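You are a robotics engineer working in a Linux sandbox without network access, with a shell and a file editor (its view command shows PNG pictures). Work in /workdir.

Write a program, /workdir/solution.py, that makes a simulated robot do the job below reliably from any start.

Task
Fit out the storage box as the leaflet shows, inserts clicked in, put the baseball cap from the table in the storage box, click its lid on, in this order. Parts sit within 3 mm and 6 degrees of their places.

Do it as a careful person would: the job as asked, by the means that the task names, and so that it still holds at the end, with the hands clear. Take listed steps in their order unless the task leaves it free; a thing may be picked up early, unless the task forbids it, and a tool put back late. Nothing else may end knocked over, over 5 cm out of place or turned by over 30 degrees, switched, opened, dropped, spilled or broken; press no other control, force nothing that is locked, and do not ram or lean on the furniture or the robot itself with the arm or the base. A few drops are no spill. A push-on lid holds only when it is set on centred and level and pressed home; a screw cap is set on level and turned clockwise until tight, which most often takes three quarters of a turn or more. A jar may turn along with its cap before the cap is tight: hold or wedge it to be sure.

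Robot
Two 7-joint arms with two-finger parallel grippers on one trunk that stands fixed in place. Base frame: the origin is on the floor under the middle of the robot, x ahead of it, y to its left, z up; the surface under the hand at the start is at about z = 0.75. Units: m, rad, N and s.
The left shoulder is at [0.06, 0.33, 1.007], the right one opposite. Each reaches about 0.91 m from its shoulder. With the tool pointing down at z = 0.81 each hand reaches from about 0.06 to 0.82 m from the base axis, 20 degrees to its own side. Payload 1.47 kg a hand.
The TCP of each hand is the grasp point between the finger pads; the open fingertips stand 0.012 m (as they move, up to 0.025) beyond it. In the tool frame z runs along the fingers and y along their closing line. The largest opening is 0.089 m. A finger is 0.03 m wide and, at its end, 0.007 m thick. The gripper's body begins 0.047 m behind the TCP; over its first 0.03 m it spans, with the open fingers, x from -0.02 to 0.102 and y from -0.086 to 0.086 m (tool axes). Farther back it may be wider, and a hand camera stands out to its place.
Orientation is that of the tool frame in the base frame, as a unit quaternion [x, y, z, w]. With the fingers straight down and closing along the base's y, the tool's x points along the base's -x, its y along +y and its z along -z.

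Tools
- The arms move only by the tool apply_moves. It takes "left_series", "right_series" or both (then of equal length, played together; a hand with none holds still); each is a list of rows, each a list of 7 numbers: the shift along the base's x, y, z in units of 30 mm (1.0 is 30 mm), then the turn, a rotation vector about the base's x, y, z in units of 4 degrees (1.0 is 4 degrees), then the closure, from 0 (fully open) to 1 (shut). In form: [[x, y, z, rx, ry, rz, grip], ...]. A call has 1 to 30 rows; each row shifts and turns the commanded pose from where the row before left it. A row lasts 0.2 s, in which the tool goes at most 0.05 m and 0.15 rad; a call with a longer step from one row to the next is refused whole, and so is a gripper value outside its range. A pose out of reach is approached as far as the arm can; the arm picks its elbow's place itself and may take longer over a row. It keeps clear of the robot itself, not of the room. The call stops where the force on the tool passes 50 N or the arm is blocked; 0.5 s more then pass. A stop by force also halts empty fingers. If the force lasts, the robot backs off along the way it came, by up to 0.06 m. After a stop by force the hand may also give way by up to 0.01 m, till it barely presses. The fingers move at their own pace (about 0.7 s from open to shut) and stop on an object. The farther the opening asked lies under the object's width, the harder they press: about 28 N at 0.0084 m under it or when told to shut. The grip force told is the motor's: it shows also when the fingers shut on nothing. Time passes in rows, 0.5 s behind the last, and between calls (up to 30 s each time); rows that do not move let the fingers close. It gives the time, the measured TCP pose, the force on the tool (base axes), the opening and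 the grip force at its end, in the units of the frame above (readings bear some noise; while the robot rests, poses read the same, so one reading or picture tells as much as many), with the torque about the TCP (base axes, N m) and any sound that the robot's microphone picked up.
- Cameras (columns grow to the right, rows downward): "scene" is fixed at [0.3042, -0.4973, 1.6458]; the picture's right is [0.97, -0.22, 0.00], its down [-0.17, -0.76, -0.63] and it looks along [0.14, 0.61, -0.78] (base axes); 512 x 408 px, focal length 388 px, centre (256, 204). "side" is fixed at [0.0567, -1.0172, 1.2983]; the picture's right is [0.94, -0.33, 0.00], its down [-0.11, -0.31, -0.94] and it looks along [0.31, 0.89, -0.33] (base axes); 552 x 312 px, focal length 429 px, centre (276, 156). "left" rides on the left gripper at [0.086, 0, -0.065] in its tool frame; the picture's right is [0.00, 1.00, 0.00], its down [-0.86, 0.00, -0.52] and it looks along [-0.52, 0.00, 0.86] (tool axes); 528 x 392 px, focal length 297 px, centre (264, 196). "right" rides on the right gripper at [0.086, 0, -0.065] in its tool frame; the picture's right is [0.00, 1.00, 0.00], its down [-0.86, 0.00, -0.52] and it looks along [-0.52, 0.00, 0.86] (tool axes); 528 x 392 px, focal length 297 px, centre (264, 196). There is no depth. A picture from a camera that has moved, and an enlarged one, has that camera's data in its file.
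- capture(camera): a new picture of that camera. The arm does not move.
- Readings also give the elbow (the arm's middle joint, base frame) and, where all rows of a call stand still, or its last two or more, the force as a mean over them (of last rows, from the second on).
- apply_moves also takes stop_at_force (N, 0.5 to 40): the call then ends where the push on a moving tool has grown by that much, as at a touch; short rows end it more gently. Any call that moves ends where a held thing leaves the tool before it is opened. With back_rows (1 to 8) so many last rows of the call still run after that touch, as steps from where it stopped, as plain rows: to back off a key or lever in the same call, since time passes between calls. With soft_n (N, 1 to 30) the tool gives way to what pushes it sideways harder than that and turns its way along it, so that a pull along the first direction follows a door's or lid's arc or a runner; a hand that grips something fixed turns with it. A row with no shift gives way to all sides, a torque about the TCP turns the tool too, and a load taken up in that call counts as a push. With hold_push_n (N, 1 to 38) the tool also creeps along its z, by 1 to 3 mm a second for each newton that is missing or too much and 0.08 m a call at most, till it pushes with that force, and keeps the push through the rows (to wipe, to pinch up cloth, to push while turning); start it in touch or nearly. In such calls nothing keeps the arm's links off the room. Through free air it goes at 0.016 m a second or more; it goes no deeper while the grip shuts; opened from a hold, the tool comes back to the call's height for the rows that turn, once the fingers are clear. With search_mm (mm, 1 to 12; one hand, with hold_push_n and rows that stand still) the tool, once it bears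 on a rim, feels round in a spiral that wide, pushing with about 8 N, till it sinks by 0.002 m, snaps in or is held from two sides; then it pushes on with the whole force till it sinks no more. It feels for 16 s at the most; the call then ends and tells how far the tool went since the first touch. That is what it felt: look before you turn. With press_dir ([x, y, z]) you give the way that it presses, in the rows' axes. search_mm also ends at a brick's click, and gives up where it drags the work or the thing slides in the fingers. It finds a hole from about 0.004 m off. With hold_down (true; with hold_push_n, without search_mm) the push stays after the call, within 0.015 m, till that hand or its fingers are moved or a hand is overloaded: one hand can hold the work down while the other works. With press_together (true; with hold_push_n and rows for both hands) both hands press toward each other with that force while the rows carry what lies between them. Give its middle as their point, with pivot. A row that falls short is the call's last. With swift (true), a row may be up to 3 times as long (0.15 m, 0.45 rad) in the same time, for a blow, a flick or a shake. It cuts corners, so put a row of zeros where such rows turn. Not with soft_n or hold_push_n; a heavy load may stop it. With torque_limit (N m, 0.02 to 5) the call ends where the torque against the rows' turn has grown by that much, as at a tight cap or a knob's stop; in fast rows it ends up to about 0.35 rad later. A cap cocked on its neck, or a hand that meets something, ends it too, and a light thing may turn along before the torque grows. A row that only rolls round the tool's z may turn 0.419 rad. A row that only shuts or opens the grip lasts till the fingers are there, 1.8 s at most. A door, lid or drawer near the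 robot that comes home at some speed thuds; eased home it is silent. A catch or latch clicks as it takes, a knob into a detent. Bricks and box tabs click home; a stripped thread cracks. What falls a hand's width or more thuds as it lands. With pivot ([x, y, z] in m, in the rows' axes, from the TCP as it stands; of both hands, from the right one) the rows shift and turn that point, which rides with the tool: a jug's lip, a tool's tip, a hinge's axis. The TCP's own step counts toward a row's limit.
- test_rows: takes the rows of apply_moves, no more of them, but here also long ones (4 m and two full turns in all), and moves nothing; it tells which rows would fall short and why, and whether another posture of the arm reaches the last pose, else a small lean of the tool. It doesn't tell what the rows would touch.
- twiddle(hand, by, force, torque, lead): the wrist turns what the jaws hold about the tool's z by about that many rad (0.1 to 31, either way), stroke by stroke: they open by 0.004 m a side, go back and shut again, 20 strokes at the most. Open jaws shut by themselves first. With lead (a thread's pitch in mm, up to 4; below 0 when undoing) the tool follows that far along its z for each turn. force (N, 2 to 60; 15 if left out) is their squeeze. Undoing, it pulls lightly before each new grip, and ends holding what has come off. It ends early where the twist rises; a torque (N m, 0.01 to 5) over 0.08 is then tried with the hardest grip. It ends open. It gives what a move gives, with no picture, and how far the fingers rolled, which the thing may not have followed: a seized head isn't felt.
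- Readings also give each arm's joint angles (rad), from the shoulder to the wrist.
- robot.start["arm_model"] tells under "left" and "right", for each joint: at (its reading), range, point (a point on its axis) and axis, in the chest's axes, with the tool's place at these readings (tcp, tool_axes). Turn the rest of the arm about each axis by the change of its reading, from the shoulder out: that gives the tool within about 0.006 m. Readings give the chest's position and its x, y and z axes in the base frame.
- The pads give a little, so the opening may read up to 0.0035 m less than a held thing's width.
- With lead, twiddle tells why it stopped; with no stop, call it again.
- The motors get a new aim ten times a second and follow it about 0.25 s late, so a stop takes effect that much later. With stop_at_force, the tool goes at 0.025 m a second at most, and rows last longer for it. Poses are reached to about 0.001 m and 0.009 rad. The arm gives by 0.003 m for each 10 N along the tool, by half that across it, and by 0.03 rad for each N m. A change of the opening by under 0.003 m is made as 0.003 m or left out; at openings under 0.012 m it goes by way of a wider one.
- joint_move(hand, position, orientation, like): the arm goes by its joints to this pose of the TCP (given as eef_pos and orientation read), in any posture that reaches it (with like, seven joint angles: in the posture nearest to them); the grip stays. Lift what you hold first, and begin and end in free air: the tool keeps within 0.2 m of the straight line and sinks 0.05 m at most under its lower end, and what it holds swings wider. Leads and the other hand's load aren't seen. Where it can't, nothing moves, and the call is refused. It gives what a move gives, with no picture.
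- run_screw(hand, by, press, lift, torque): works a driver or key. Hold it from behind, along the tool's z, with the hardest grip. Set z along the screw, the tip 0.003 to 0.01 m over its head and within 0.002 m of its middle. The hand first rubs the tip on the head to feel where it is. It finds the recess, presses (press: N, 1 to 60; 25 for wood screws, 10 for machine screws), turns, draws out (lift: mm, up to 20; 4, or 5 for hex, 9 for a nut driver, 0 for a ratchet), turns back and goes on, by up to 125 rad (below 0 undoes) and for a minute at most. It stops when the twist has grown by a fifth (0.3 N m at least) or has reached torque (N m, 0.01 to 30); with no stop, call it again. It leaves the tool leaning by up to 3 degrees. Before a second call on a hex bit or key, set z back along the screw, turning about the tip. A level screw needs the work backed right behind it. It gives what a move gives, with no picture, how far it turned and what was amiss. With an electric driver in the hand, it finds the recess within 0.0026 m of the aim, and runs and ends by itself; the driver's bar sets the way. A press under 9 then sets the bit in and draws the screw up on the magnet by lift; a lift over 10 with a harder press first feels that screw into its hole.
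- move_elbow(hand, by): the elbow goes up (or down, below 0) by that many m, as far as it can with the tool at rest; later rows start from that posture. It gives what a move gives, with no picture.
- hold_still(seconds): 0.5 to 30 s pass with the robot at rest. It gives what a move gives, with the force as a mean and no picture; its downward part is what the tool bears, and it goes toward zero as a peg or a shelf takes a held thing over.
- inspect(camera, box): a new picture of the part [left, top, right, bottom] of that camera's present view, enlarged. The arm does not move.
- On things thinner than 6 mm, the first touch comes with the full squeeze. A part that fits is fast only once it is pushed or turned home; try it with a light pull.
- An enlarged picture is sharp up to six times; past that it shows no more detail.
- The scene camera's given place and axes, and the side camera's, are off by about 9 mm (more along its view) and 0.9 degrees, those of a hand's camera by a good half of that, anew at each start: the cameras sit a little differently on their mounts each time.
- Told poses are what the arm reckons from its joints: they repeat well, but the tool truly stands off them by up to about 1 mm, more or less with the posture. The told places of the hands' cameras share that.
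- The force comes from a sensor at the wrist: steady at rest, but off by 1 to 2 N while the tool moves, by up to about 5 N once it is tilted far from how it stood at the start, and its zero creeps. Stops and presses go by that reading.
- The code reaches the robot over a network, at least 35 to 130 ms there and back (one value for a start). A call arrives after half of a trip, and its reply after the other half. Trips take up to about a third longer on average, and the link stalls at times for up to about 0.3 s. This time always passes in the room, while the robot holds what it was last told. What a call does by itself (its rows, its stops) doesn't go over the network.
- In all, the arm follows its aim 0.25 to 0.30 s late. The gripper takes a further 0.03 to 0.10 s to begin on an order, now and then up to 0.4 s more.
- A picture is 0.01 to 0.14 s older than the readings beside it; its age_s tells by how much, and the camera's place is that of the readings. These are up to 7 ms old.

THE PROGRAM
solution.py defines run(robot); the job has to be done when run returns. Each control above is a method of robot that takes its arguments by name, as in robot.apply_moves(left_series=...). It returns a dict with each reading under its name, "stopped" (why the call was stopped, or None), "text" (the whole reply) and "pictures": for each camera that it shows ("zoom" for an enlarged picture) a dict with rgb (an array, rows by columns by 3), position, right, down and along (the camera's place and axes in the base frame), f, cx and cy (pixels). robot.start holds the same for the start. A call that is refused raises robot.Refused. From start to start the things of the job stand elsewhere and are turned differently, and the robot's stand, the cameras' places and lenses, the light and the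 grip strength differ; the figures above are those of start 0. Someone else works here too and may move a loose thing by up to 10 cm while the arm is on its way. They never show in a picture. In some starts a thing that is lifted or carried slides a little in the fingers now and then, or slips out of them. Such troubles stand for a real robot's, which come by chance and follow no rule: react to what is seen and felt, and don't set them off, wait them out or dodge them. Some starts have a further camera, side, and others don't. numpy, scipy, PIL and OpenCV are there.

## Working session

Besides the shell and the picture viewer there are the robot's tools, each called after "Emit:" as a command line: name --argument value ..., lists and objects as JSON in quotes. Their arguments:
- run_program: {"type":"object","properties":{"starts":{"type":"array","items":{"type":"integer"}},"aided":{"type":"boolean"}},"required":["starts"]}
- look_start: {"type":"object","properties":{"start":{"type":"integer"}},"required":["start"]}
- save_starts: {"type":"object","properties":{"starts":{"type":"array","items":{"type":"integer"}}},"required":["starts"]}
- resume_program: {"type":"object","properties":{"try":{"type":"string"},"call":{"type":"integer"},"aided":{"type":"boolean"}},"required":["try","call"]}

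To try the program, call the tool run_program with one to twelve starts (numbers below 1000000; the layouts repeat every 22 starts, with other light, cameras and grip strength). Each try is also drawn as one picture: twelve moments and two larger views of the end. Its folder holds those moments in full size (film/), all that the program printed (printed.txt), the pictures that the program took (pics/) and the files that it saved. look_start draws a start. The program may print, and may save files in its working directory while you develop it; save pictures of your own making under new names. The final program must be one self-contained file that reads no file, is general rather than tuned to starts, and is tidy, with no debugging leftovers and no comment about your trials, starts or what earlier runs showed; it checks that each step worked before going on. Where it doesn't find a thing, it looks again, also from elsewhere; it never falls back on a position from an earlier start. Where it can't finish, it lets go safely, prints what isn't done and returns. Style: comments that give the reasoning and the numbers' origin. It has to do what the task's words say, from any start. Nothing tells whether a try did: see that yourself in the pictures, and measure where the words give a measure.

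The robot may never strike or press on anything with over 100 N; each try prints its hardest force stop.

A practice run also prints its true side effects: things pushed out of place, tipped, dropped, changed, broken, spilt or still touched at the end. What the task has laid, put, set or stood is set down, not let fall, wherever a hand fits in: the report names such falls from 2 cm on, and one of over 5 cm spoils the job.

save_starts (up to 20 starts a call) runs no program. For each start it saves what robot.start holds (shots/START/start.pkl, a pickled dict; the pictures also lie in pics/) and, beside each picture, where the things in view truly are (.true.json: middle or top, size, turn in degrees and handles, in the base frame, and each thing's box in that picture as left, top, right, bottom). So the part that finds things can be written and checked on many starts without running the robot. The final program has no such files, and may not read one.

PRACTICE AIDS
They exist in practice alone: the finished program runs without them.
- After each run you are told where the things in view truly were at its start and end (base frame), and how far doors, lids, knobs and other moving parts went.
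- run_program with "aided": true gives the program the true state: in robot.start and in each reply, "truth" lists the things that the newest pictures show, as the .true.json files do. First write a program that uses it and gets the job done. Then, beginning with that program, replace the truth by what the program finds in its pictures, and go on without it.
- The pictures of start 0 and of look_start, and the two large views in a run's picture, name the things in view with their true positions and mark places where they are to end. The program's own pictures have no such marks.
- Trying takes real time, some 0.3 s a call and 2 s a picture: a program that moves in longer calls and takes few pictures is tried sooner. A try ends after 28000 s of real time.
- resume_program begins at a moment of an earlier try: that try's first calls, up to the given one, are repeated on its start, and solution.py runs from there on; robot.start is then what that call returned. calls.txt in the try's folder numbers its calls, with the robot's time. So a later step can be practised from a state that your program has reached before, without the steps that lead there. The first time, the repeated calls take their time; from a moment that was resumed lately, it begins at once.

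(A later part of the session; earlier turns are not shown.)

Emit:
run_program --starts '[49,50,53,54,55,56,57,59,61,63,64,65]' --aided true

```text
start 49: the program ran to its end; ended at 1105 s after 732 calls; force stops 0; side effects: none; picture: runs/042_start49/film.png
truly, at the start (base frame, m): storage box middle [0.62, 0.198, 0.8], turned -91.0 degrees; crown support middle [0.512, -0.113, 0.779], turned -127.0 degrees; brim rest middle [0.402, -0.42, 0.768], turned -59.0 degrees; cedar ring middle [0.359, -0.323, 0.766], turned -91.0 degrees; drying capsule middle [0.486, -0.359, 0.768], turned 168.0 degrees; cedar ring middle [0.429, -0.325, 0.766], turned -91.0 degrees; drying capsule middle [0.516, -0.404, 0.768], turned 160.0 degrees; baseball cap middle [0.712, -0.056, 0.775], its own corners [[0.571, 0.016, 0.76], [0.578, -0.124, 0.803], [0.79, -0.13, 0.76], [0.784, -0.001, 0.752]], 71% lying open; storage box top [0.62, 0.198, 0.753], turned -91.0 degrees; box lid middle [0.573, 0.513, 0.758], turned -93.0 degrees; cap storage board middle [0.431, -0.2, 0.754], turned -91.0 degrees
truly, at the end (base frame, m): storage box middle [0.635, 0.187, 0.8], turned -91.0 degrees; crown support middle [0.633, 0.188, 0.774], turned -91.0 degrees; brim rest middle [0.535, 0.19, 0.765], turned -92.0 degrees; cedar ring middle [0.641, 0.187, 0.763], turned -63.0 degrees; drying capsule middle [0.597, 0.188, 0.77], turned -169.0 degrees; cedar ring middle [0.725, 0.186, 0.763], turned -37.0 degrees; drying capsule middle [0.683, 0.187, 0.77], turned -172.0 degrees; baseball cap middle [0.649, 0.199, 0.793], its own corners [[0.499, 0.23, 0.771], [0.552, 0.097, 0.755], [0.753, 0.163, 0.785], [0.693, 0.254, 0.795]], 65% lying open; storage box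 top [0.635, 0.187, 0.753], turned -91.0 degrees; box lid middle [0.635, 0.187, 0.85], turned -90.0 degrees; cap brush middle [0.559, -0.728, 0.766], turned -62.0 degrees; cap storage leaflet middle [0.934, 0.228, 0.883], turned -91.0 degrees
fitting a brim rest: what the right hand held has slipped out
fitting a drying capsule: the drying capsule doesn't click in this way up
fitting a drying capsule: the drying capsule doesn't click in this way up
The box is fitted out, the cap is in it and the lid is clicked on.

start 50: the program ran to its end; ended at 1040 s after 688 calls; force stops 0; side effects: none; picture: runs/042_start50/film.png
truly, at the start (base frame, m): storage box middle [0.575, 0.2, 0.8], turned -89.0 degrees; crown support middle [0.382, -0.049, 0.779], turned -98.0 degrees; brim rest middle [0.355, -0.436, 0.765], turned 5.0 degrees; cedar ring middle [0.306, -0.365, 0.766], turned -172.0 degrees; drying capsule middle [0.36, -0.385, 0.768], turned 15.0 degrees; cedar ring middle [0.447, -0.233, 0.766], turned 111.0 degrees; drying capsule middle [0.432, -0.301, 0.768], turned 101.0 degrees; baseball cap middle [0.661, -0.052, 0.767], its own corners [[0.522, 0.027, 0.759], [0.526, -0.12, 0.761], [0.74, -0.129, 0.768], [0.735, 0.003, 0.755]], 72% lying open; storage box top [0.575, 0.2, 0.753], turned -89.0 degrees; box lid middle [0.515, 0.513, 0.758], turned -91.0 degrees; cap storage board middle [0.374, -0.183, 0.754], turned -90.0 degrees
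truly, at the end (base frame, m): storage box middle [0.591, 0.195, 0.8], turned -89.0 degrees; crown support middle [0.591, 0.193, 0.774], turned -88.0 degrees; brim rest middle [0.493, 0.19, 0.765], turned -89.0 degrees; cedar ring middle [0.683, 0.196, 0.763], turned -107.0 degrees; drying capsule middle [0.641, 0.194, 0.77], turned -76.0 degrees; cedar ring middle [0.599, 0.193, 0.763], turned 173.0 degrees; drying capsule middle [0.555, 0.192, 0.77], turned -157.0 degrees; baseball cap middle [0.601, 0.202, 0.788], its own corners [[0.452, 0.234, 0.768], [0.504, 0.101, 0.757], [0.706, 0.167, 0.796], [0.643, 0.229, 0.756]], 61% lying open; storage box top [0.591, 0.195, 0.753], turned -89.0 degrees; box lid middle [0.591, 0.195, 0.85], turned -88.0 degrees; cap brush middle [0.509, -0.728, 0.766], turned -62.0 degrees; cap storage leaflet middle [0.876, 0.258, 0.883], turned -90.0 degrees; lint roller roll middle [0.522, -0.907, 0.776], turned to 0.0 degrees (shut 0.0, open 360.0)
truly, parts that move: lint roller roll turns from 0 (shut) to 360 (open) degrees: 0 at the start, 0 to 0 on the way, 0 at the end
fitting a drying capsule: the drying capsule doesn't click in this way up
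fitting a drying capsule: what the left hand held has slipped out
The box is fitted out, the cap is in it and the lid is clicked on.

start 53: the program ran to its end; ended at 1318 s after 832 calls; force stops 0; side effects: none; picture: runs/042_start53/film.png
truly, at the start (base frame, m): storage box middle [0.457, 0.298, 0.8], turned -90.0 degrees; crown support middle [0.4, 0.08, 0.779], turned 91.0 degrees; brim rest middle [0.294, -0.309, 0.768], turned -45.0 degrees; cedar ring middle [0.272, -0.2, 0.766], turned -92.0 degrees; drying capsule middle [0.408, -0.244, 0.768], turned 54.0 degrees; cedar ring middle [0.407, -0.331, 0.763], turned -1.0 degrees; drying capsule middle [0.345, -0.199, 0.768], turned -114.0 degrees; baseball cap middle [0.66, 0.045, 0.766], its own corners [[0.522, 0.125, 0.766], [0.525, -0.022, 0.757], [0.74, -0.03, 0.768], [0.734, 0.101, 0.756]], 73% lying open; storage box top [0.457, 0.298, 0.753], turned -90.0 degrees; box lid middle [0.405, 0.613, 0.758], turned -92.0 degrees; cap storage board middle [0.346, -0.077, 0.754], turned -92.0 degrees
truly, at the end (base frame, m): storage box middle [0.479, 0.294, 0.8], turned -91.0 degrees; crown support middle [0.478, 0.294, 0.774], turned -91.0 degrees; brim rest middle [0.38, 0.297, 0.765], turned -91.0 degrees; cedar ring middle [0.486, 0.294, 0.763], turned -64.0 degrees; drying capsule middle [0.528, 0.293, 0.77], turned -114.0 degrees; cedar ring middle [0.57, 0.292, 0.763], turned 99.0 degrees; drying capsule middle [0.442, 0.295, 0.77], turned -81.0 degrees; baseball cap middle [0.49, 0.302, 0.788], its own corners [[0.341, 0.338, 0.77], [0.39, 0.204, 0.755], [0.594, 0.263, 0.796], [0.535, 0.325, 0.756]], 60% lying open; storage box top [0.479, 0.294, 0.753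], turned -91.0 degrees; box lid middle [0.479, 0.294, 0.85], turned -91.0 degrees; cap brush middle [0.509, -0.628, 0.766], turned -62.0 degrees; lint roller roll middle [0.522, -0.807, 0.776], turned to 0.0 degrees (shut 0.0, open 360.0); lint roller middle [0.515, -0.858, 0.776], turned 82.0 degrees; sponge middle [0.69, -0.685, 0.766]
truly, parts that move: lint roller roll turns from 0 (shut) to 360 (open) degrees: 0 at the start, 0 to 0 on the way, 0 at the end
fitting a cedar ring: the fingers missed the cedar ring
fitting a drying capsule: the left hand stopped 56 mm short (out of reach)
fitting a drying capsule: the drying capsule doesn't click in this way up
fitting a drying capsule: the left hand stopped 52 mm short (out of reach)
fitting a drying capsule: the drying capsule doesn't click in this way up
fitting a drying capsule: the drying capsule doesn't click in this way up
The box is fitted out, the cap is in it and the lid is clicked on.

start 54: the program ran to its end; ended at 1020 s after 651 calls; force stops 1, the hardest at 50 N; side effects: none; picture: runs/042_start54/film.png
truly, at the start (base frame, m): storage box middle [0.559, 0.252, 0.8], turned -89.0 degrees; crown support middle [0.464, -0.042, 0.779], turned -126.0 degrees; brim rest middle [0.31, -0.295, 0.768], turned -85.0 degrees; cedar ring middle [0.403, -0.263, 0.766], turned 86.0 degrees; drying capsule middle [0.415, -0.342, 0.768], turned -147.0 degrees; cedar ring middle [0.492, -0.387, 0.764], turned -152.0 degrees; drying capsule middle [0.544, -0.381, 0.76], turned 138.0 degrees; baseball cap middle [0.712, 0.0, 0.766], its own corners [[0.577, 0.084, 0.753], [0.574, -0.063, 0.762], [0.788, -0.078, 0.769], [0.788, 0.052, 0.754]], 73% lying open; storage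 box top [0.559, 0.252, 0.753], turned -89.0 degrees; box lid middle [0.502, 0.565, 0.758], turned -91.0 degrees; cap storage board middle [0.411, -0.138, 0.754], turned -92.0 degrees
truly, at the end (base frame, m): storage box middle [0.579, 0.245, 0.8], turned -90.0 degrees; crown support middle [0.578, 0.246, 0.774], turned -89.0 degrees; brim rest middle [0.48, 0.246, 0.765], turned -89.0 degrees; cedar ring middle [0.586, 0.246, 0.763], turned 146.0 degrees; drying capsule middle [0.542, 0.246, 0.77], turned 150.0 degrees; cedar ring middle [0.67, 0.247, 0.763], turned -152.0 degrees; drying capsule middle [0.628, 0.247, 0.77], turned -167.0 degrees; baseball cap middle [0.591, 0.254, 0.788], its own corners [[0.441, 0.286, 0.77], [0.495, 0.153, 0.755], [0.698, 0.215, 0.795], [0.633, 0.278, 0.756]], 60% lying open; storage box top [0.579, 0.245, 0.753], turned -90.0 degrees; box lid middle [0.579, 0.245, 0.85], turned -89.0 degrees; cap brush middle [0.559, -0.678, 0.766], turned -62.0 degrees; cap storage leaflet middle [0.907, 0.391, 0.883], turned -83.0 degrees
fitting a cedar ring: the fingers missed the cedar ring
fitting a drying capsule: the drying capsule doesn't click in this way up
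The box is fitted out, the cap is in it and the lid is clicked on.

start 55: the program ran to its end; ended at 1051 s after 711 calls; force stops 0; side effects: none; picture: runs/042_start55/film.png
truly, at the start (base frame, m): storage box middle [0.649, 0.302, 0.8], turned -90.0 degrees; crown support middle [0.458, 0.009, 0.779], turned -5.0 degrees; brim rest middle [0.398, -0.324, 0.768], turned -39.0 degrees; cedar ring middle [0.364, -0.216, 0.766], turned -89.0 degrees; drying capsule middle [0.52, -0.326, 0.768], turned 12.0 degrees; cedar ring middle [0.434, -0.214, 0.766], turned -89.0 degrees; drying capsule middle [0.479, -0.264, 0.768], turned -70.0 degrees; baseball cap middle [0.759, 0.046, 0.764], its own corners [[0.622, 0.127, 0.753], [0.624, -0.02, 0.752], [0.838, -0.03, 0.77], [0.834, 0.101, 0.756]], 72% lying open; storage box top [0.649, 0.302, 0.753], turned -90.0 degrees; box lid middle [0.597, 0.616, 0.758], turned -92.0 degrees; cap storage board middle [0.432, -0.089, 0.754], turned -89.0 degrees
truly, at the end (base frame, m): storage box middle [0.665, 0.298, 0.8], turned -91.0 degrees; crown support middle [0.664, 0.298, 0.774], turned -91.0 degrees; brim rest middle [0.566, 0.299, 0.765], turned -91.0 degrees; cedar ring middle [0.756, 0.297, 0.763], turned -30.0 degrees; drying capsule middle [0.714, 0.297, 0.77], turned 170.0 degrees; cedar ring middle [0.672, 0.298, 0.763], turned -60.0 degrees; drying capsule middle [0.628, 0.298, 0.77], turned -96.0 degrees; baseball cap middle [0.676, 0.306, 0.79], its own corners [[0.527, 0.342, 0.77], [0.576, 0.207, 0.756], [0.78, 0.268, 0.796], [0.721, 0.33, 0.756]], 60% lying open; storage box top [0.665, 0.298, 0.753], turned -91.0 degrees; box lid middle [0.665, 0.298, 0.85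], turned -91.0 degrees; cap brush middle [0.609, -0.628, 0.766], turned -62.0 degrees; cap storage leaflet middle [0.973, 0.238, 0.883], turned -91.0 degrees; lint roller roll middle [0.622, -0.807, 0.776], turned to 0.0 degrees (shut 0.0, open 360.0)
truly, parts that move: lint roller roll turns from 0 (shut) to 360 (open) degrees: 0 at the start, 0 to 0 on the way, 0 at the end
fitting a drying capsule: the drying capsule doesn't click in this way up
fitting a drying capsule: the drying capsule is no longer where it was
fitting a drying capsule: the drying capsule doesn't click in this way up
The box is fitted out, the cap is in it and the lid is clicked on.

start 56: the program ran to its end; ended at 933 s after 628 calls; force stops 0; side effects: none; picture: runs/042_start56/film.png
truly, at the start (base frame, m): storage box middle [0.563, 0.208, 0.8], turned -88.0 degrees; crown support middle [0.349, -0.089, 0.779], turned 3.0 degrees; brim rest middle [0.329, -0.372, 0.768], turned 3.0 degrees; cedar ring middle [0.266, -0.303, 0.766], turned -66.0 degrees; drying capsule middle [0.409, -0.406, 0.768], turned 170.0 degrees; cedar ring middle [0.36, -0.296, 0.766], turned -87.0 degrees; drying capsule middle [0.433, -0.33, 0.768], turned 160.0 degrees; baseball cap middle [0.659, -0.054, 0.764], its own corners [[0.522, 0.027, 0.753], [0.524, -0.12, 0.752], [0.738, -0.13, 0.77], [0.734, 0.001, 0.755]], 73% lying open; storage box top [0.563, 0.208, 0.753], turned -88.0 degrees; box lid middle [0.5, 0.52, 0.758], turned -90.0 degrees; cap storage board middle [0.354, -0.171, 0.754], turned -87.0 degrees
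truly, at the end (base frame, m): storage box middle [0.581, 0.199, 0.8], turned -88.0 degrees; crown support middle [0.582, 0.199, 0.774], turned -88.0 degrees; brim rest middle [0.484, 0.196, 0.765], turned 92.0 degrees; cedar ring middle [0.674, 0.203, 0.763], turned 11.0 degrees; cedar ring middle [0.59, 0.2, 0.763], turned -36.0 degrees; drying capsule middle [0.546, 0.198, 0.77], turned 176.0 degrees; baseball cap middle [0.596, 0.206, 0.79], its own corners [[0.446, 0.236, 0.77], [0.503, 0.105, 0.755], [0.705, 0.175, 0.792], [0.641, 0.232, 0.756]], 59% lying open; storage box top [0.581, 0.199, 0.753], turned -88.0 degrees; box lid middle [0.581, 0.199, 0.85], turned -88.0 degrees; cap brush middle [0.509, -0.728, 0.766], turned -62.0 degrees; cap storage leaflet middle [0.881, 0.226, 0.883], turned -89.0 degrees; lint roller roll middle [0.522, -0.907, 0.776], turned to 0.0 degrees (shut 0.0, open 360.0)
truly, parts that move: lint roller roll turns from 0 (shut) to 360 (open) degrees: 0 at the start, 0 to 0 on the way, 0 at the end
fitting a drying capsule: the drying capsule doesn't click in this way up
The box is fitted out, the cap is in it and the lid is clicked on.

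start 57: the program ran to its end; ended at 1066 s after 710 calls; force stops 0; side effects: none; picture: runs/042_start57/film.png
truly, at the start (base frame, m): storage box middle [0.613, 0.258, 0.8], turned -88.0 degrees; crown support middle [0.418, -0.041, 0.779], turned 1.0 degrees; brim rest middle [0.345, -0.329, 0.768], turned 170.0 degrees; cedar ring middle [0.356, -0.236, 0.766], turned -57.0 degrees; drying capsule middle [0.509, -0.342, 0.768], turned 127.0 degrees; cedar ring middle [0.42, -0.248, 0.766], turned -89.0 degrees; drying capsule middle [0.485, -0.286, 0.768], turned -143.0 degrees; baseball cap middle [0.709, -0.004, 0.764], its own corners [[0.572, 0.077, 0.753], [0.574, -0.07, 0.752], [0.788, -0.08, 0.77], [0.784, 0.051, 0.755]], 73% lying open; storage box top [0.613, 0.258, 0.753], turned -88.0 degrees; box lid middle [0.55, 0.57, 0.758], turned -90.0 degrees; cap storage board middle [0.419, -0.123, 0.754], turned -89.0 degrees
truly, at the end (base frame, m): storage box middle [0.631, 0.251, 0.8], turned -89.0 degrees; crown support middle [0.632, 0.252, 0.774], turned -88.0 degrees; brim rest middle [0.534, 0.249, 0.765], turned 92.0 degrees; cedar ring middle [0.64, 0.252, 0.763], turned -25.0 degrees; drying capsule middle [0.682, 0.253, 0.77], turned -104.0 degrees; cedar ring middle [0.724, 0.255, 0.763], turned -28.0 degrees; drying capsule middle [0.596, 0.251, 0.77], turned 74.0 degrees; baseball cap middle [0.644, 0.255, 0.791], its own corners [[0.496, 0.291, 0.769], [0.548, 0.158, 0.756], [0.747, 0.232, 0.783], [0.694, 0.289, 0.757]], 58% lying open; storage box top [0.631, 0.251, 0.753], turned -89.0 degrees; box lid middle [0.631, 0.251, 0.85], turned -88.0 degrees; cap brush middle [0.559, -0.678, 0.766],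 turned -62.0 degrees; cap storage leaflet middle [0.919, 0.372, 0.883], turned -90.0 degrees; lint roller roll middle [0.572, -0.857, 0.776], turned to 0.0 degrees (shut 0.0, open 360.0)
truly, parts that move: lint roller roll turns from 0 (shut) to 360 (open) degrees: 0 at the start, 0 to 0 on the way, 0 at the end
fitting a drying capsule: the drying capsule doesn't click in this way up
fitting a drying capsule: the drying capsule is no longer where it was
fitting a drying capsule: the drying capsule doesn't click in this way up
The box is fitted out, the cap is in it and the lid is clicked on.

start 59: the program ran to its end; ended at 930 s after 598 calls; force stops 0; side effects: none; picture: runs/042_start59/film.png
truly, at the start (base frame, m): storage box middle [0.613, 0.308, 0.8], turned -88.0 degrees; crown support middle [0.366, 0.017, 0.779], turned 1.0 degrees; brim rest middle [0.346, -0.323, 0.768], turned 145.0 degrees; cedar ring middle [0.472, -0.308, 0.766], turned -108.0 degrees; drying capsule middle [0.384, -0.219, 0.768], turned -176.0 degrees; cedar ring middle [0.323, -0.183, 0.766], turned 173.0 degrees; drying capsule middle [0.537, -0.171, 0.76], turned -18.0 degrees; baseball cap middle [0.709, 0.046, 0.764], its own corners [[0.572, 0.127, 0.753], [0.574, -0.02, 0.752], [0.788, -0.03, 0.77], [0.784, 0.101, 0.755]], 73% lying open; storage box top [0.613, 0.308, 0.753], turned -88.0 degrees; box lid middle [0.55, 0.62, 0.758], turned -90.0 degrees; cap storage board middle [0.415, -0.085, 0.754], turned -90.0 degrees
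truly, at the end (base frame, m): storage box middle [0.629, 0.299, 0.8], turned -89.0 degrees; crown support middle [0.629, 0.3, 0.774], turned -88.0 degrees; brim rest middle [0.53, 0.298, 0.765], turned 91.0 degrees; cedar ring middle [0.721, 0.302, 0.763], turned -47.0 degrees; drying capsule middle [0.679, 0.301, 0.77], turned -105.0 degrees; cedar ring middle [0.637, 0.3, 0.763], turned -125.0 degrees; drying capsule middle [0.593, 0.299, 0.77], turned 19.0 degrees; baseball cap middle [0.64, 0.307, 0.79], its own corners [[0.491, 0.338, 0.769], [0.545, 0.206, 0.755], [0.747, 0.273, 0.791], [0.687, 0.333, 0.756]], 59% lying open; storage box top [0.629, 0.299, 0.753], turned -89.0 degrees; box lid middle [0.629, 0.299, 0.85], turned -88.0 degrees; cap brush middle [0.559, -0.628, 0.766], turned -62.0 degrees; cap storage leaflet middle [0.919, 0.325, 0.883], turned -92.0 degrees; lint roller roll middle [0.572, -0.807, 0.776], turned to 0.0 degrees (shut 0.0, open 360.0); lint roller middle [0.565, -0.858, 0.776], turned 82.0 degrees
truly, parts that move: lint roller roll turns from 0 (shut) to 360 (open) degrees: 0 at the start, 0 to 0 on the way, 0 at the end
fitting a drying capsule: the drying capsule doesn't click in this way up
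The box is fitted out, the cap is in it and the lid is clicked on.

start 61: the program ran to its end; ended at 1078 s after 718 calls; force stops 0; side effects: none; picture: runs/042_start61/film.png
truly, at the start (base frame, m): storage box middle [0.604, 0.359, 0.8], turned -88.0 degrees; crown support middle [0.457, 0.112, 0.779], turned 88.0 degrees; brim rest middle [0.322, -0.21, 0.768], turned -45.0 degrees; cedar ring middle [0.469, -0.139, 0.766], turned 180.0 degrees; drying capsule middle [0.541, -0.116, 0.76], turned 22.0 degrees; cedar ring middle [0.41, -0.146, 0.766], turned -157.0 degrees; drying capsule middle [0.505, -0.238, 0.768], turned -139.0 degrees; baseball cap middle [0.711, 0.096, 0.768], its own corners [[0.573, 0.176, 0.767], [0.576, 0.029, 0.765], [0.79, 0.02, 0.764], [0.785, 0.151, 0.754]], 72% lying open; storage box top [0.604, 0.359, 0.753], turned -88.0 degrees; box lid middle [0.541, 0.671, 0.758], turned -90.0 degrees; cap storage board middle [0.419, -0.021, 0.754], turned -90.0 degrees
truly, at the end (base frame, m): storage box middle [0.619, 0.355, 0.8], turned -89.0 degrees; crown support middle [0.62, 0.356, 0.774], turned -89.0 degrees; brim rest middle [0.522, 0.354, 0.765], turned -89.0 degrees; cedar ring middle [0.628, 0.356, 0.763], turned -164.0 degrees; drying capsule middle [0.584, 0.355, 0.77], turned 167.0 degrees; cedar ring middle [0.712, 0.358, 0.763], turned -96.0 degrees; drying capsule middle [0.67, 0.357, 0.77], turned 144.0 degrees; baseball cap middle [0.631, 0.363, 0.791], its own corners [[0.482, 0.394, 0.769], [0.537, 0.262, 0.755], [0.738, 0.333, 0.791], [0.678, 0.388, 0.756]], 58% lying open; storage box top [0.619, 0.355, 0.753], turned -89.0 degrees; box lid middle [0.619, 0.355, 0.85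], turned -89.0 degrees; cap brush middle [0.559, -0.578, 0.766], turned -62.0 degrees; lint roller roll middle [0.572, -0.757, 0.776], turned to 0.0 degrees (shut 0.0, open 360.0); cap storage leaflet middle [0.917, 0.444, 0.883], turned -89.0 degrees
truly, parts that move: lint roller roll turns from 0 (shut) to 360 (open) degrees: 0 at the start, 0 to 0 on the way, 0 at the end
fitting a drying capsule: the drying capsule is no longer where it was
fitting a drying capsule: the drying capsule doesn't click in this way up
fitting a drying capsule: the drying capsule doesn't click in this way up
The box is fitted out, the cap is in it and the lid is clicked on.

start 63: the program ran to its end; ended at 826 s after 550 calls; force stops 0; side effects: none; picture: runs/042_start63/film.png
truly, at the start (base frame, m): storage box middle [0.663, 0.258, 0.8], turned -88.0 degrees; crown support middle [0.497, -0.036, 0.779], turned -2.0 degrees; brim rest middle [0.389, -0.367, 0.768], turned 24.0 degrees; cedar ring middle [0.395, -0.26, 0.766], turned -90.0 degrees; drying capsule middle [0.344, -0.151, 0.76], turned 163.0 degrees; cedar ring middle [0.448, -0.261, 0.766], turned -3.0 degrees; drying capsule middle [0.65, -0.351, 0.76], turned -25.0 degrees; baseball cap middle [0.759, -0.004, 0.764], its own corners [[0.622, 0.077, 0.753], [0.624, -0.07, 0.752], [0.838, -0.08, 0.77], [0.834, 0.051, 0.755]], 73% lying open; storage box top [0.663, 0.258, 0.753], turned -88.0 degrees; box lid middle [0.6, 0.57, 0.758], turned -90.0 degrees; cap storage board middle [0.465, -0.135, 0.754], turned -90.0 degrees
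truly, at the end (base frame, m): storage box middle [0.675, 0.252, 0.8], turned -88.0 degrees; crown support middle [0.675, 0.252, 0.774], turned -89.0 degrees; brim rest middle [0.577, 0.25, 0.765], turned -89.0 degrees; cedar ring middle [0.683, 0.252, 0.763], turned -72.0 degrees; drying capsule middle [0.639, 0.251, 0.77], turned -109.0 degrees; cedar ring middle [0.767, 0.254, 0.763], turned 75.0 degrees; drying capsule middle [0.725, 0.253, 0.77], turned 44.0 degrees; baseball cap middle [0.687, 0.261, 0.789], its own corners [[0.537, 0.29, 0.769], [0.592, 0.158, 0.755], [0.793, 0.227, 0.796], [0.73, 0.285, 0.756]], 60% lying open; storage box top [0.675, 0.252, 0.753], turned -88.0 degrees; box lid middle [0.675, 0.252, 0.85], turned -88.0 degrees; cap brush middle [0.609, -0.678, 0.766], turned -62.0 degrees; cap storage leaflet middle [0.983, 0.416, 0.883], turned -89.0 degrees
fitting a drying capsule: what the left hand held has slipped out
The box is fitted out, the cap is in it and the lid is clicked on.

start 64: the program ran to its end; ended at 723 s after 448 calls; force stops 0; side effects: none; picture: runs/042_start64/film.png
truly, at the start (base frame, m): storage box middle [0.55, 0.397, 0.8], turned -89.0 degrees; crown support middle [0.44, 0.047, 0.779], turned 92.0 degrees; brim rest middle [0.352, -0.222, 0.768], turned -22.0 degrees; cedar ring middle [0.424, 0.212, 0.766], turned 89.0 degrees; drying capsule middle [0.448, -0.105, 0.773], turned -84.0 degrees; cedar ring middle [0.38, -0.126, 0.766], turned 58.0 degrees; drying capsule middle [0.203, -0.095, 0.76], turned -180.0 degrees; baseball cap middle [0.661, 0.148, 0.767], its own corners [[0.526, 0.231, 0.753], [0.524, 0.084, 0.762], [0.739, 0.071, 0.766], [0.737, 0.201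, 0.753]], 72% lying open; storage box top [0.55, 0.397, 0.753], turned -89.0 degrees; box lid middle [0.491, 0.71, 0.758], turned -91.0 degrees; cap storage board middle [0.364, 0.013, 0.754], turned -84.0 degrees
truly, at the end (base frame, m): storage box middle [0.564, 0.393, 0.8], turned -90.0 degrees; crown support middle [0.563, 0.394, 0.774], turned -89.0 degrees; brim rest middle [0.464, 0.393, 0.765], turned -89.0 degrees; cedar ring middle [0.571, 0.394, 0.763], turned 60.0 degrees; drying capsule middle [0.613, 0.395, 0.77], turned -39.0 degrees; cedar ring middle [0.655, 0.395, 0.763], turned 118.0 degrees; drying capsule middle [0.527, 0.393, 0.77], turned -149.0 degrees; baseball cap middle [0.576, 0.395, 0.791], its own corners [[0.43, 0.434, 0.77], [0.48, 0.301, 0.755], [0.681, 0.374, 0.787], [0.624, 0.436, 0.781]], 56% lying open; storage box top [0.564, 0.393, 0.753], turned -90.0 degrees; box lid middle [0.564, 0.393, 0.85], turned -90.0 degrees; cap brush middle [0.509, -0.528, 0.766], turned -62.0 degrees; lint roller roll middle [0.522, -0.707, 0.776], turned to 0.0 degrees (shut 0.0, open 360.0); lint roller middle [0.515, -0.758, 0.776], turned 82.0 degrees; cap storage leaflet middle [0.857, 0.436, 0.883], turned -93.0 degrees; sponge middle [0.69, -0.585, 0.766]
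truly, parts that move: lint roller roll turns from 0 (shut) to 360 (open) degrees: 0 at the start, 0 to 0 on the way, 0 at the end
The box is fitted out, the cap is in it and the lid is clicked on.

start 65: the program ran to its end; ended at 829 s after 532 calls; force stops 0; side effects: none; picture: runs/042_start65/film.png
truly, at the start (base frame, m): storage box middle [0.663, 0.408, 0.8], turned -88.0 degrees; crown support middle [0.557, 0.102, 0.779], turned 45.0 degrees; brim rest middle [0.359, -0.224, 0.765], turned -86.0 degrees; cedar ring middle [0.365, -0.122, 0.764], turned 54.0 degrees; drying capsule middle [0.544, -0.115, 0.773], turned -92.0 degrees; cedar ring middle [0.492, -0.134, 0.766], turned -140.0 degrees; drying capsule middle [0.552, -0.182, 0.768], turned 169.0 degrees; baseball cap middle [0.761, 0.147, 0.767], its own corners [[0.624, 0.227, 0.753], [0.625, 0.08, 0.762], [0.839, 0.072, 0.769], [0.836, 0.202, 0.754]], 73% lying open; storage box top [0.663, 0.408, 0.753], turned -88.0 degrees; box lid middle [0.6, 0.72, 0.758], turned -90.0 degrees; cap storage board middle [0.476, 0.013, 0.754], turned -92.0 degrees
truly, at the end (base frame, m): storage box middle [0.681, 0.403, 0.8], turned -89.0 degrees; crown support middle [0.681, 0.402, 0.774], turned -89.0 degrees; brim rest middle [0.583, 0.401, 0.765], turned -89.0 degrees; cedar ring middle [0.689, 0.403, 0.763], turned 119.0 degrees; drying capsule middle [0.645, 0.402, 0.77], turned -31.0 degrees; cedar ring middle [0.773, 0.404, 0.763], turned -142.0 degrees; drying capsule middle [0.731, 0.403, 0.77], turned 157.0 degrees; baseball cap middle [0.69, 0.408, 0.789], its own corners [[0.541, 0.442, 0.769], [0.594, 0.309, 0.755], [0.794, 0.368, 0.788], [0.735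, 0.435, 0.756]], 60% lying open; storage box top [0.681, 0.403, 0.753], turned -89.0 degrees; box lid middle [0.681, 0.403, 0.85], turned -90.0 degrees; cap storage leaflet middle [0.97, 0.403, 0.883], turned -90.0 degrees; cap brush middle [0.609, -0.528, 0.766], turned -62.0 degrees
fitting a brim rest: the fingers hold more than the brim rest
fitting a brim rest: the fingers hold more than the brim rest
The box is fitted out, the cap is in it and the lid is clicked on.
```

```bash
cd /workdir; cat tv.sh; for s in 49 50 53 54 55 56 57 59 61 63 64 65; do echo "== $s"; grep -hE "check |off centre|cap pinch|lid on box|cpu " runs/042_start$s/trace.txt | cut -c1-110 | awk '{ $1="";$2=""; print}' | tr '\n' '|' | cut -c1-900; echo; done; ls runs/042_start56
```

```text
#!/bin/bash
# tv.sh RUN from to [all]: trace lines between calls
f=$(ls runs/$1*/trace.txt | head -1)
if [ -z "$4" ]; then awk -v a=$2 -v b=$3 '$1>=a && $1<=b' $f | grep -v -E '^ *[0-9]+ +[0-9.]+ +(\. |> (note_parts|look_at|search|track_support|in_hand|locate_)|< (note_parts|search|fetch))' | sed -E 's/ +/ /g' | cut -c1-${W:-170}
else awk -v a=$2 -v b=$3 '$1>=a && $1<=b' $f | sed -E 's/ +/ /g' | cut -c1-${W:-170}; fi
== 49
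  check brim rest 0.95 [-0.0004 0.0008 0.0002] True|  check cedar ring 1.0 [-0.0001 0.0001 0.0039] True|  check cedar ring 1.0 [0.0003 0.0001 0.0008] True|  check drying capsule 1.0 [-0.001 0.0009 -0.001 ] True|  check drying capsule 1.0 [ 0.0007 0.0008 -0.0017] True|  off centre [(np.float64(0.0002500000000000054), 0)]|  cap pinch [ 0.6901 -0.0398 0.7796] 0.0065 11.8|  lid on box [-0.0011 -0.0699 0.0937] -0.2644905257522594 [-0.0016 0.0388 0.9992]|  lid on box [-0.0013 0.0014 0.0921] 0.6220904526916012 [0.0009 0.0084 1. ]|  cpu 33|

== 50
  check brim rest 0.925 [0.0003 0.0002 0.001 ] True|  check cedar ring 1.0 [ 0.0001 -0. 0.0046] True|  check cedar ring 1.0 [0.0007 0.0003 0.0003] True|  check drying capsule 1.0 [-0.0011 0.0006 -0.0021] True|  check drying capsule 1.0 [ 0.001 0.0005 -0.0022] True|  off centre [(np.float64(-0.0014999999999999961), 0)]|  cap pinch [ 0.6476 -0.0406 0.7791] 0.0023 28.1|  lid on box [-0.0035 -0.0664 0.0938] 0.7117932326131563 [-0.0014 0.0341 0.9994]|  lid on box [-0.0037 -0.0004 0.0924] 0.16569239389219292 [0.001 0.0089 1. ]|  cpu 37|

== 53
  check brim rest 0.7875 [-0.0005 0.0004 0.0017] True|  check cedar ring 1.0 [-0.0001 -0. 0.0058] True|  check cedar ring 0.9852941176470589 [ 0.0006 -0. 0.0008] True|  check drying capsule 1.0 [-0.0006 0.0006 0.0004] True|  check drying capsule 1.0 [ 0.0011 0.0002 -0.0025] True|  off centre [(np.float64(0.0007500000000000059), 0)]|  cap pinch [0.6382 0.0511 0.7799] 0.0022 28.1|  lid on box [-0.0031 -0.0909 0.096 ] -0.40834540125332897 [0.1212 0.0408 0.9918]|  lid on box [-0.0012 -0.0001 0.0927] 0.40603631312367106 [-0.0035 0.0115 0.9999]|  cpu 53|

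== 54
  check brim rest 0.925 [-0.0005 0. 0.0003] True|  check cedar ring 1.0 [-0.0003 0.0001 0.0031] True|  check cedar ring 1.0 [ 0.0006 0.0002 -0.0008] True|  check drying capsule 1.0 [-0.001 0.0007 -0.001 ] True|  check drying capsule 1.0 [ 0.0008 0.0004 -0.0028] True|  off centre [(np.float64(0.0015000000000000065), 0)]|  cap pinch [0.6924 0.0155 0.7801] 0.0053 27.4|  lid on box [-0.002 -0.0686 0.0934] -0.14364137906707514 [-0.0023 0.0283 0.9996]|  lid on box [-0.0003 0.0008 0.0928] 0.06284363384341787 [-0.0143 -0.0039 0.9999]|  cpu 45|

== 55
  check brim rest 0.95 [-0.0009 0.0006 -0.0001] True|  check cedar ring 1.0 [-0.0001 -0. 0.0041] True|  check cedar ring 1.0 [0.0005 0.0001 0.0003] True|  check drying capsule 1.0 [-0.001 0.0005 -0.0009] True|  check drying capsule 1.0 [ 0.0008 0.0006 -0.002 ] True|  off centre [(np.float64(0.0007500000000000059), 0)]|  cap pinch [0.737 0.0525 0.7802] 0.0061 15.6|  lid on box [-0.0031 -0.07 0.0944] 0.012206476644676834 [0.002 0.0366 0.9993]|  lid on box [-0.0014 0.0004 0.0928] -0.4738993945674976 [-0.0045 0.0034 1. ]|  cpu 33|

== 56
  check brim rest 0.95 [-0.0007 0.0001 0.0007] True|  check cedar ring 1.0 [-0.0003 -0.0001 0.0052] True|  check cedar ring 1.0 [0.0005 0.0002 0.0005] True|  check drying capsule 1.0 [-0.0012 0.0005 -0.0013] True|  check drying capsule 1.0 [ 0.0008 0.0005 -0.0022] True|  off centre [(np.float64(0.0002500000000000054), 0)]|  cap pinch [ 0.6368 -0.0464 0.7802] 0.0023 28.0|  lid on box [-0.0019 -0.0663 0.095 ] 0.3659551709842711 [0.0042 0.0388 0.9992]|  lid on box [-0.0019 -0.0019 0.0933] 0.1394783914149287 [0.0017 0.0094 1. ]|  cpu 32|

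== 57
  check brim rest 0.9375 [0.0001 0.0001 0.0009] True|  check cedar ring 1.0 [ 0. -0. 0.0052] True|  check cedar ring 1.0 [0.0004 0. 0.0013] True|  check drying capsule 1.0 [-0.0011 0.0003 -0.0022] True|  check drying capsule 1.0 [ 0.0009 0.0003 -0.0021] True|  off centre [(np.float64(0.0005000000000000056), 0)]|  cap pinch [0.6873 0.0022 0.7793] 0.0029 7.7|  lid on box [-0.0032 -0.0682 0.0941] -0.24719371918281344 [-0.0003 0.0347 0.9994]|  lid on box [-0.0009 -0.0006 0.0926] 0.0014555412183149723 [-0.001 0.0031 1. ]|  cpu 35|

== 59
  check brim rest 0.8125 [-0.0002 0.0002 0.0027] True|  check cedar ring 1.0 [ 0.0001 -0.0001 0.006 ] True|  check cedar ring 0.9411764705882353 [0.0006 0.0001 0.0015] True|  check drying capsule 1.0 [-0.0011 0.0003 -0.0007] True|  check drying capsule 1.0 [ 0.0009 0.0003 -0.0011] True|  off centre [(np.float64(0.001000000000000006), 0)]|  cap pinch [0.6872 0.0536 0.7806] 0.0027 3.8|  lid on box [-0.001 -0.0681 0.0948] 0.5650856772188015 [0.0009 0.0345 0.9994]|  lid on box [-0.001 -0.0003 0.0932] 0.3491536341685907 [-0.0004 0.0039 1. ]|  cpu 32|

== 61
  check brim rest 0.9375 [-0.0002 -0.001 0.0016] True|  check cedar ring 1.0 [ 0.0003 -0.0012 0.0051] True|  check cedar ring 1.0 [ 0.001 -0.001 0. ] True|  check drying capsule 1.0 [-0.0006 -0.0006 -0.0005] True|  check drying capsule 1.0 [ 0.0011 -0.0004 -0.002 ] True|  off centre [(np.float64(0.0007500000000000059), 0)]|  cap pinch [0.6957 0.1035 0.7798] 0.0025 28.6|  lid on box [-0.0022 -0.0672 0.0932] 0.21275610154186744 [-0.0047 0.0256 0.9997]|  lid on box [-0.0013 -0.0016 0.0927] 0.0185409708052877 [-0.007 0.0003 1. ]|  cpu 39|

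== 63
  check brim rest 0.925 [-0. 0.0005 0.001 ] True|  check cedar ring 1.0 [-0. -0. 0.0052] True|  check cedar ring 1.0 [0.0003 0.0001 0.001 ] True|  check drying capsule 1.0 [-0.0014 0.0004 -0.0021] True|  check drying capsule 1.0 [ 0.0006 0.0006 -0.0012] True|  off centre [(np.float64(0.0017500000000000068), 0)]|  off centre [(np.float64(-0.0004999999999999952), 0)]|  cap pinch [0.736 0.0043 0.78 ] 0.0027 28.5|  lid on box [-0.0009 -0.0671 0.0939] -0.16832090226699398 [-0.0005 0.0327 0.9995]|  lid on box [-0.0022 -0.0007 0.0923] 0.28662699409417386 [0.0025 0.0059 1. ]|  cpu 32|

== 64
  check brim rest 0.95 [-0.0007 0.0006 0.0007] True|  check cedar ring 1.0 [-0.0003 -0. 0.0043] True|  check cedar ring 1.0 [0.0005 0. 0.0001] True|  check drying capsule 1.0 [-0.0011 0.0005 -0.0016] True|  check drying capsule 1.0 [ 0.0008 0.0005 -0.0023] True|  off centre [(np.float64(0.0007500000000000059), 0)]|  cap pinch [0.6413 0.1639 0.7795] 0.0028 28.0|  lid on box [-0.002 -0.0676 0.0938] 0.18616033402764412 [0.0004 0.0303 0.9995]|  lid on box [-0.0008 0.001 0.0921] -0.9575340222297973 [0.0033 0.0113 0.9999]|  cpu 25|

== 65
  check brim rest 0.8875 [0.0002 0.0004 0.0018] True|  check cedar ring 1.0 [-0.0003 -0.0001 0.0058] True|  check cedar ring 1.0 [0.0004 0.0002 0.0009] True|  check drying capsule 1.0 [-0.0009 0.0004 0.0002] True|  check drying capsule 1.0 [ 0.0009 0.0006 -0.0016] True|  off centre [(np.float64(0.0005000000000000056), 0)]|  cap pinch [0.7333 0.1674 0.7804] 0.0027 7.0|  lid on box [-0.0009 -0.0699 0.094 ] -0.3307081544618226 [-0.0069 0.0363 0.9993]|  lid on box [-0.0016 -0. 0.0931] -0.6022739085132864 [-0.001 -0.0013 1. ]|  cpu 47|

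calls.txt
film
film.png
log.pkl
pics
printed.txt
solution.py
trace.txt
```

View /workdir/runs/042_start56/film.png

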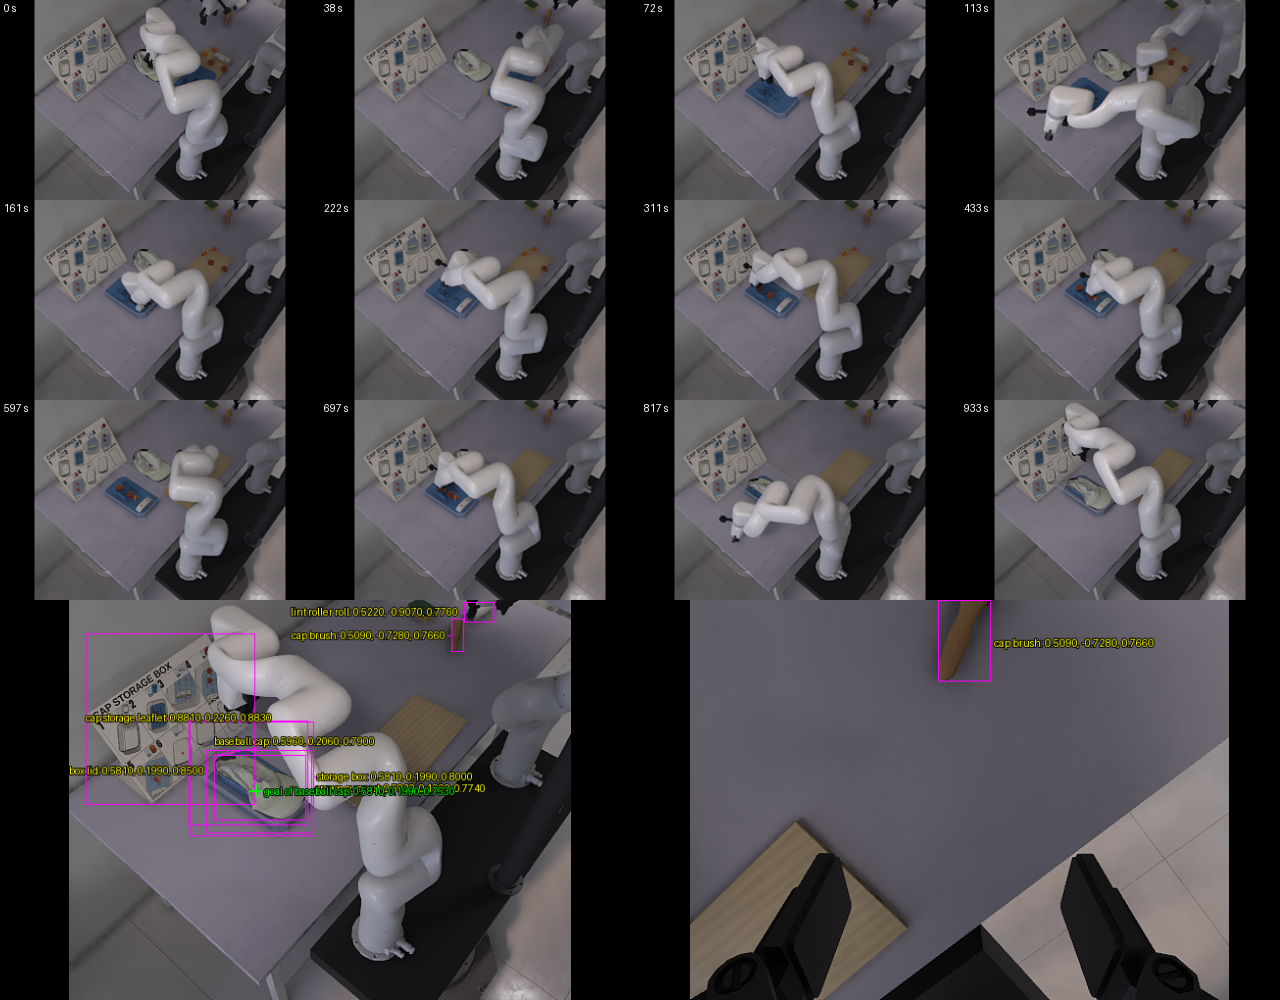

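```bash
cd /workdir && for s in 65 53 54; do echo "== $s"; grep -n "PRINT" runs/042_start$s/trace.txt | cut -c1-150; done; grep -n "50 N\|force on\|passed" runs/042_start54/trace.txt | grep -v "grown" | cut -c1-260 | head; echo; W=200 ./tv.sh 042_start65 55 150
```

```text
== 65
146:  68  109.1 PRINT fitting a brim rest: the fingers hold more than the brim rest
186:  85  139.1 PRINT fitting a brim rest: the fingers hold more than the brim rest
977: 532  829.4 PRINT The box is fitted out, the cap is in it and the lid is clicked on.
== 53
310: 160  254.7 PRINT fitting a cedar ring: the fingers missed the cedar ring
457: 240  384.0 PRINT fitting a drying capsule: the left hand stopped 56 mm short (out of reach)
605: 323  522.2 PRINT fitting a drying capsule: the drying capsule doesn't click in this way up
651: 346  555.0 PRINT fitting a drying capsule: the left hand stopped 52 mm short (out of reach)
795: 428  673.6 PRINT fitting a drying capsule: the drying capsule doesn't click in this way up
1101: 602  941.4 PRINT fitting a drying capsule: the drying capsule doesn't click in this way up
1518: 832 1317.9 PRINT The box is fitted out, the cap is in it and the lid is clicked on.
== 54
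315: 163  252.3 PRINT fitting a cedar ring: the fingers missed the cedar ring
592: 321  497.2 PRINT fitting a drying capsule: the drying capsule doesn't click in this way up
1178: 651 1019.5 PRINT The box is fitted out, the cap is in it and the lid is clicked on.
91:  45   74.4       . l apply 21 [0.5998 0.2091 0.7952] F [ 0.3 -0.1  0. ] g 0.004 26.0 stopped in row 15 (left hand): the force on the tool changed by as much as was asked; the commanded pose now l 
173:  84  135.4     . l apply 18 [0.461  0.2584 0.7855] F [0.3 0.2 0.4] g 0.0319 28.3 stopped in row 14 (left hand): the force on the tool changed by as much as was asked; the commanded pose now l 
191:  95  149.7       . l apply 15 [0.461  0.2476 0.8028] F [ 0.2 -0.1  0.4] g 0.006 0.1 stopped in row 10 (left hand): the force on the tool changed by as much as was asked; the commanded pose now l 
257: 131  203.7     . l apply 18 [0.5627 0.253  0.7857] F [0.2 0.  0.3] g 0.0364 28.2 stopped in row 13 (left hand): the force on the tool changed by as much as was asked; the commanded pose now l 
276: 143  219.3       . l apply 15 [0.5731 0.2534 0.8004] F [-0.1 -0.2  0.4] g 0.0115 0.1 stopped in row 10 (left hand): the force on the tool changed by as much as was asked; the commanded pose now l 
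314: 163  252.3         . r apply 1 [ 0.4938 -0.3869  0.7959] F [ 0.2  0.5 -0.6] g 0.0012 0.1 stopped in row 1 (right hand): the force on the tool passed its limit at 50 N (the readings are from after the ['stops so far: 1, the hardest at 50 N']
317: 164  253.2   . r apply 1 [ 0.494  -0.3863  0.7965] F [ 0.2  0.1 -0.4] g 0.0065 0.1  ['stops so far: 1, the hardest at 50 N']
318: 165  255.6   . r apply 9 [ 0.4943 -0.3866  0.9599] F [ 0.1  0.1 -0.5] g 0.0065 0.2  ['stops so far: 1, the hardest at 50 N']
319: 166  257.0   . r apply 1 [ 0.4944 -0.3867  0.96  ] F [ 0.1  0.3 -0.5] g 0.0888 0.1  ['stops so far: 1, the hardest at 50 N']
326: 167  258.6             . r joint 0 [ 0.3596 -0.5802  1.0202] F [ 0.3  0.  -0.6] g 0.0888 0.1  ['stops so far: 1, the hardest at 50 N']

 57 87.3 PIC 10 left 
 57 87.3 ==== step 2 fitting a brim rest
 57 87.3 > insert Rest [0 -0.0980]
 57 87.3 > fetch Rest
 57 87.3 > seek Rest
 57 87.3 > repose P([ 0.3391 -0.1889 0.96 ] yaw -61.7 tilt 148.8)
 60 92.7 PIC 11 left 
 60 92.7 < seek RestP([ 0.3591 -0.225 0.7655] yaw -86.1 tilt 21.0)1.00
 60 92.7 > set_aside RestP([ 0.3591 -0.225 0.7655] yaw -86.1 tilt 21.0)1.00 .
 60 92.7 > pick left RestP([ 0.3591 -0.225 0.7655] yaw -86.1 tilt 21.0)1.00 Grip(lean 10 face 0 open 0.048 seats False) .
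 61 98.1 > reach_down left P([ 0.359 -0.2232 0.8387] yaw -86.1 tilt 170.0) .
 62 99.3 > repose P([ 0.359 -0.2232 0.96 ] yaw -86.1 tilt 170.0)
 65 103.9 PIC 12 left 
 68 109.1 PRINT fitting a brim rest: the fingers hold more than the brim rest
 68 109.1 > recover
 71 113.7 > insert Rest [0 -0.0980]
 71 113.7 > repose P([0.6246 0.4091 1.0097] yaw 0.0 tilt 148.8)
 74 118.5 PIC 13 left 
 74 118.5 < locate_support SupportP([0.6648 0.4091 0.7518] yaw -88.3 tilt 0.0)0.00
 74 118.5 > fetch Rest
 74 118.5 > seek Rest
 74 118.5 > repose P([ 0.3389 -0.1872 0.96 ] yaw -61.7 tilt 148.8)
 77 123.1 PIC 14 left 
 77 123.1 < seek RestP([ 0.3587 -0.2246 0.7659] yaw -85.3 tilt 19.8)0.99
 77 123.1 > set_aside RestP([ 0.3587 -0.2246 0.7659] yaw -85.3 tilt 19.8)0.99 .
 77 123.1 > pick left RestP([ 0.3587 -0.2246 0.7659] yaw -85.3 tilt 19.8)0.99 Grip(lean 25 face 0 open 0.048 seats False) .
 78 128.2 > reach_down left P([ 0.3584 -0.2205 0.8402] yaw -85.3 tilt 155.0) .
 79 129.6 > repose P([ 0.3584 -0.2205 0.96 ] yaw -85.3 tilt 155.0)
 82 134.1 PIC 15 left 
 85 139.1 PRINT fitting a brim rest: the fingers hold more than the brim rest
 85 139.1 > recover
 88 144.4 > insert Rest [0 -0.0980]
 88 144.4 > repose P([0.6245 0.4091 1.0097] yaw 0.0 tilt 148.8)
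 91 149.1 PIC 16 left 
 91 149.1 < locate_support SupportP([0.6651 0.4088 0.7519] yaw -88.3 tilt 0.1)0.00
 91 149.1 > fetch Rest
 91 149.1 > seek Rest
 91 149.1 > repose P([ 0.3386 -0.1855 0.96 ] yaw -61.6 tilt 148.8)
 94 155.1 PIC 17 left 
 94 155.1 < seek RestP([ 0.3584 -0.2249 0.7653] yaw -85.0 tilt 20.5)1.00
 94 155.1 > set_aside RestP([ 0.3584 -0.2249 0.7653] yaw -85.0 tilt 20.5)1.00 .
 94 155.1 > pick left RestP([ 0.3584 -0.2249 0.7653] yaw -85.0 tilt 20.5)1.00 Grip(lean 0 face 0 open 0.048 seats False) .
 95 160.9 > reach_down left P([ 0.3584 -0.2249 0.8369] yaw -85.0 tilt 180.0) .
 96 162.3 > repose P([ 0.3584 -0.2249 0.96 ] yaw -85.0 tilt 180.0)
 99 167.2 PIC 18 left 
 106 177.0 < pick P([0. 0. 0.0215] yaw -0.0 tilt 159.5)
 106 177.0 > set_down left Rest P([0. 0. 0.0215] yaw -0.0 tilt 159.5) P([ 0.477 -0. 0.7948] yaw -38.3 tilt 180.0) 0.0480 .
 106 177.0 > carry left Rest P([0. 0. 0.0215] yaw -0.0 tilt 159.5) P([ 0.477 -0. 0.7948] yaw -38.3 tilt 180.0) 0.0300 .
 110 182.5 > touch 0.0240
 113 187.5 < touch True
 113 187.5 > release left 0.0480
 116 191.9 < set_aside True
 116 191.9 > seek Rest
 117 193.9 > repose P([0.4367 0. 0.96 ] yaw 0.0 tilt 148.8)
 120 198.3 PIC 19 left im rest [0.478, 0.001, 0.768] y-38.0 t0
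 120 198.3 < seek RestP([0.4787 0.0009 0.7692] yaw -38.2 tilt 0.7)0.97
 120 198.3 > pick left RestP([0.4787 0.0009 0.7692] yaw -38.2 tilt 0.7)0.97 Grip(lean 15 face 0 open 0.048 seats True) .
 121 200.9 > reach_down left P([0.4737 0.0048 0.8378] yaw -38.2 tilt 165.0) .
 122 202.3 > repose P([0.4737 0.0048 0.96 ] yaw -38.2 tilt 165.0)
 125 207.6 PIC 20 left 
 130 215.4 < pick P([0.001 0. 0.0208] yaw 0.0 tilt 165.0)
 130 215.4 > carry left Rest P([0.001 0. 0.0208] yaw 0.0 tilt 165.0) P([0.5669 0.4122 0.7837] yaw -88.3 tilt 165.0) 0.1100 .
 134 220.4 PIC 21 left im rest [0.567, 0.405, 0.874] y-88.0 t0
 134 220.4 < in_hand P([0.0013 0.0001 0.0204] yaw 0.1 tilt 165.2)
 134 220.4 < track_support True
 136 223.1 PIC 22 left im rest [0.565, 0.406, 0.79] y-88.0 t0
 136 223.1 < in_hand P([0.0013 0.0001 0.0204] yaw 0.1 tilt 165.2)
 136 223.1 < track_support True
 138 225.5 > touch 0.0260
 141 231.2 < touch True
 141 231.2 > press 6
 144 233.9 > release left 0.0370
 146 237.1 > fingertips_on [0.567 0.4069 0.7746] [[ 0.0289 -0.9996 0.0077]
 149 240.7 > touch 0.0220
```

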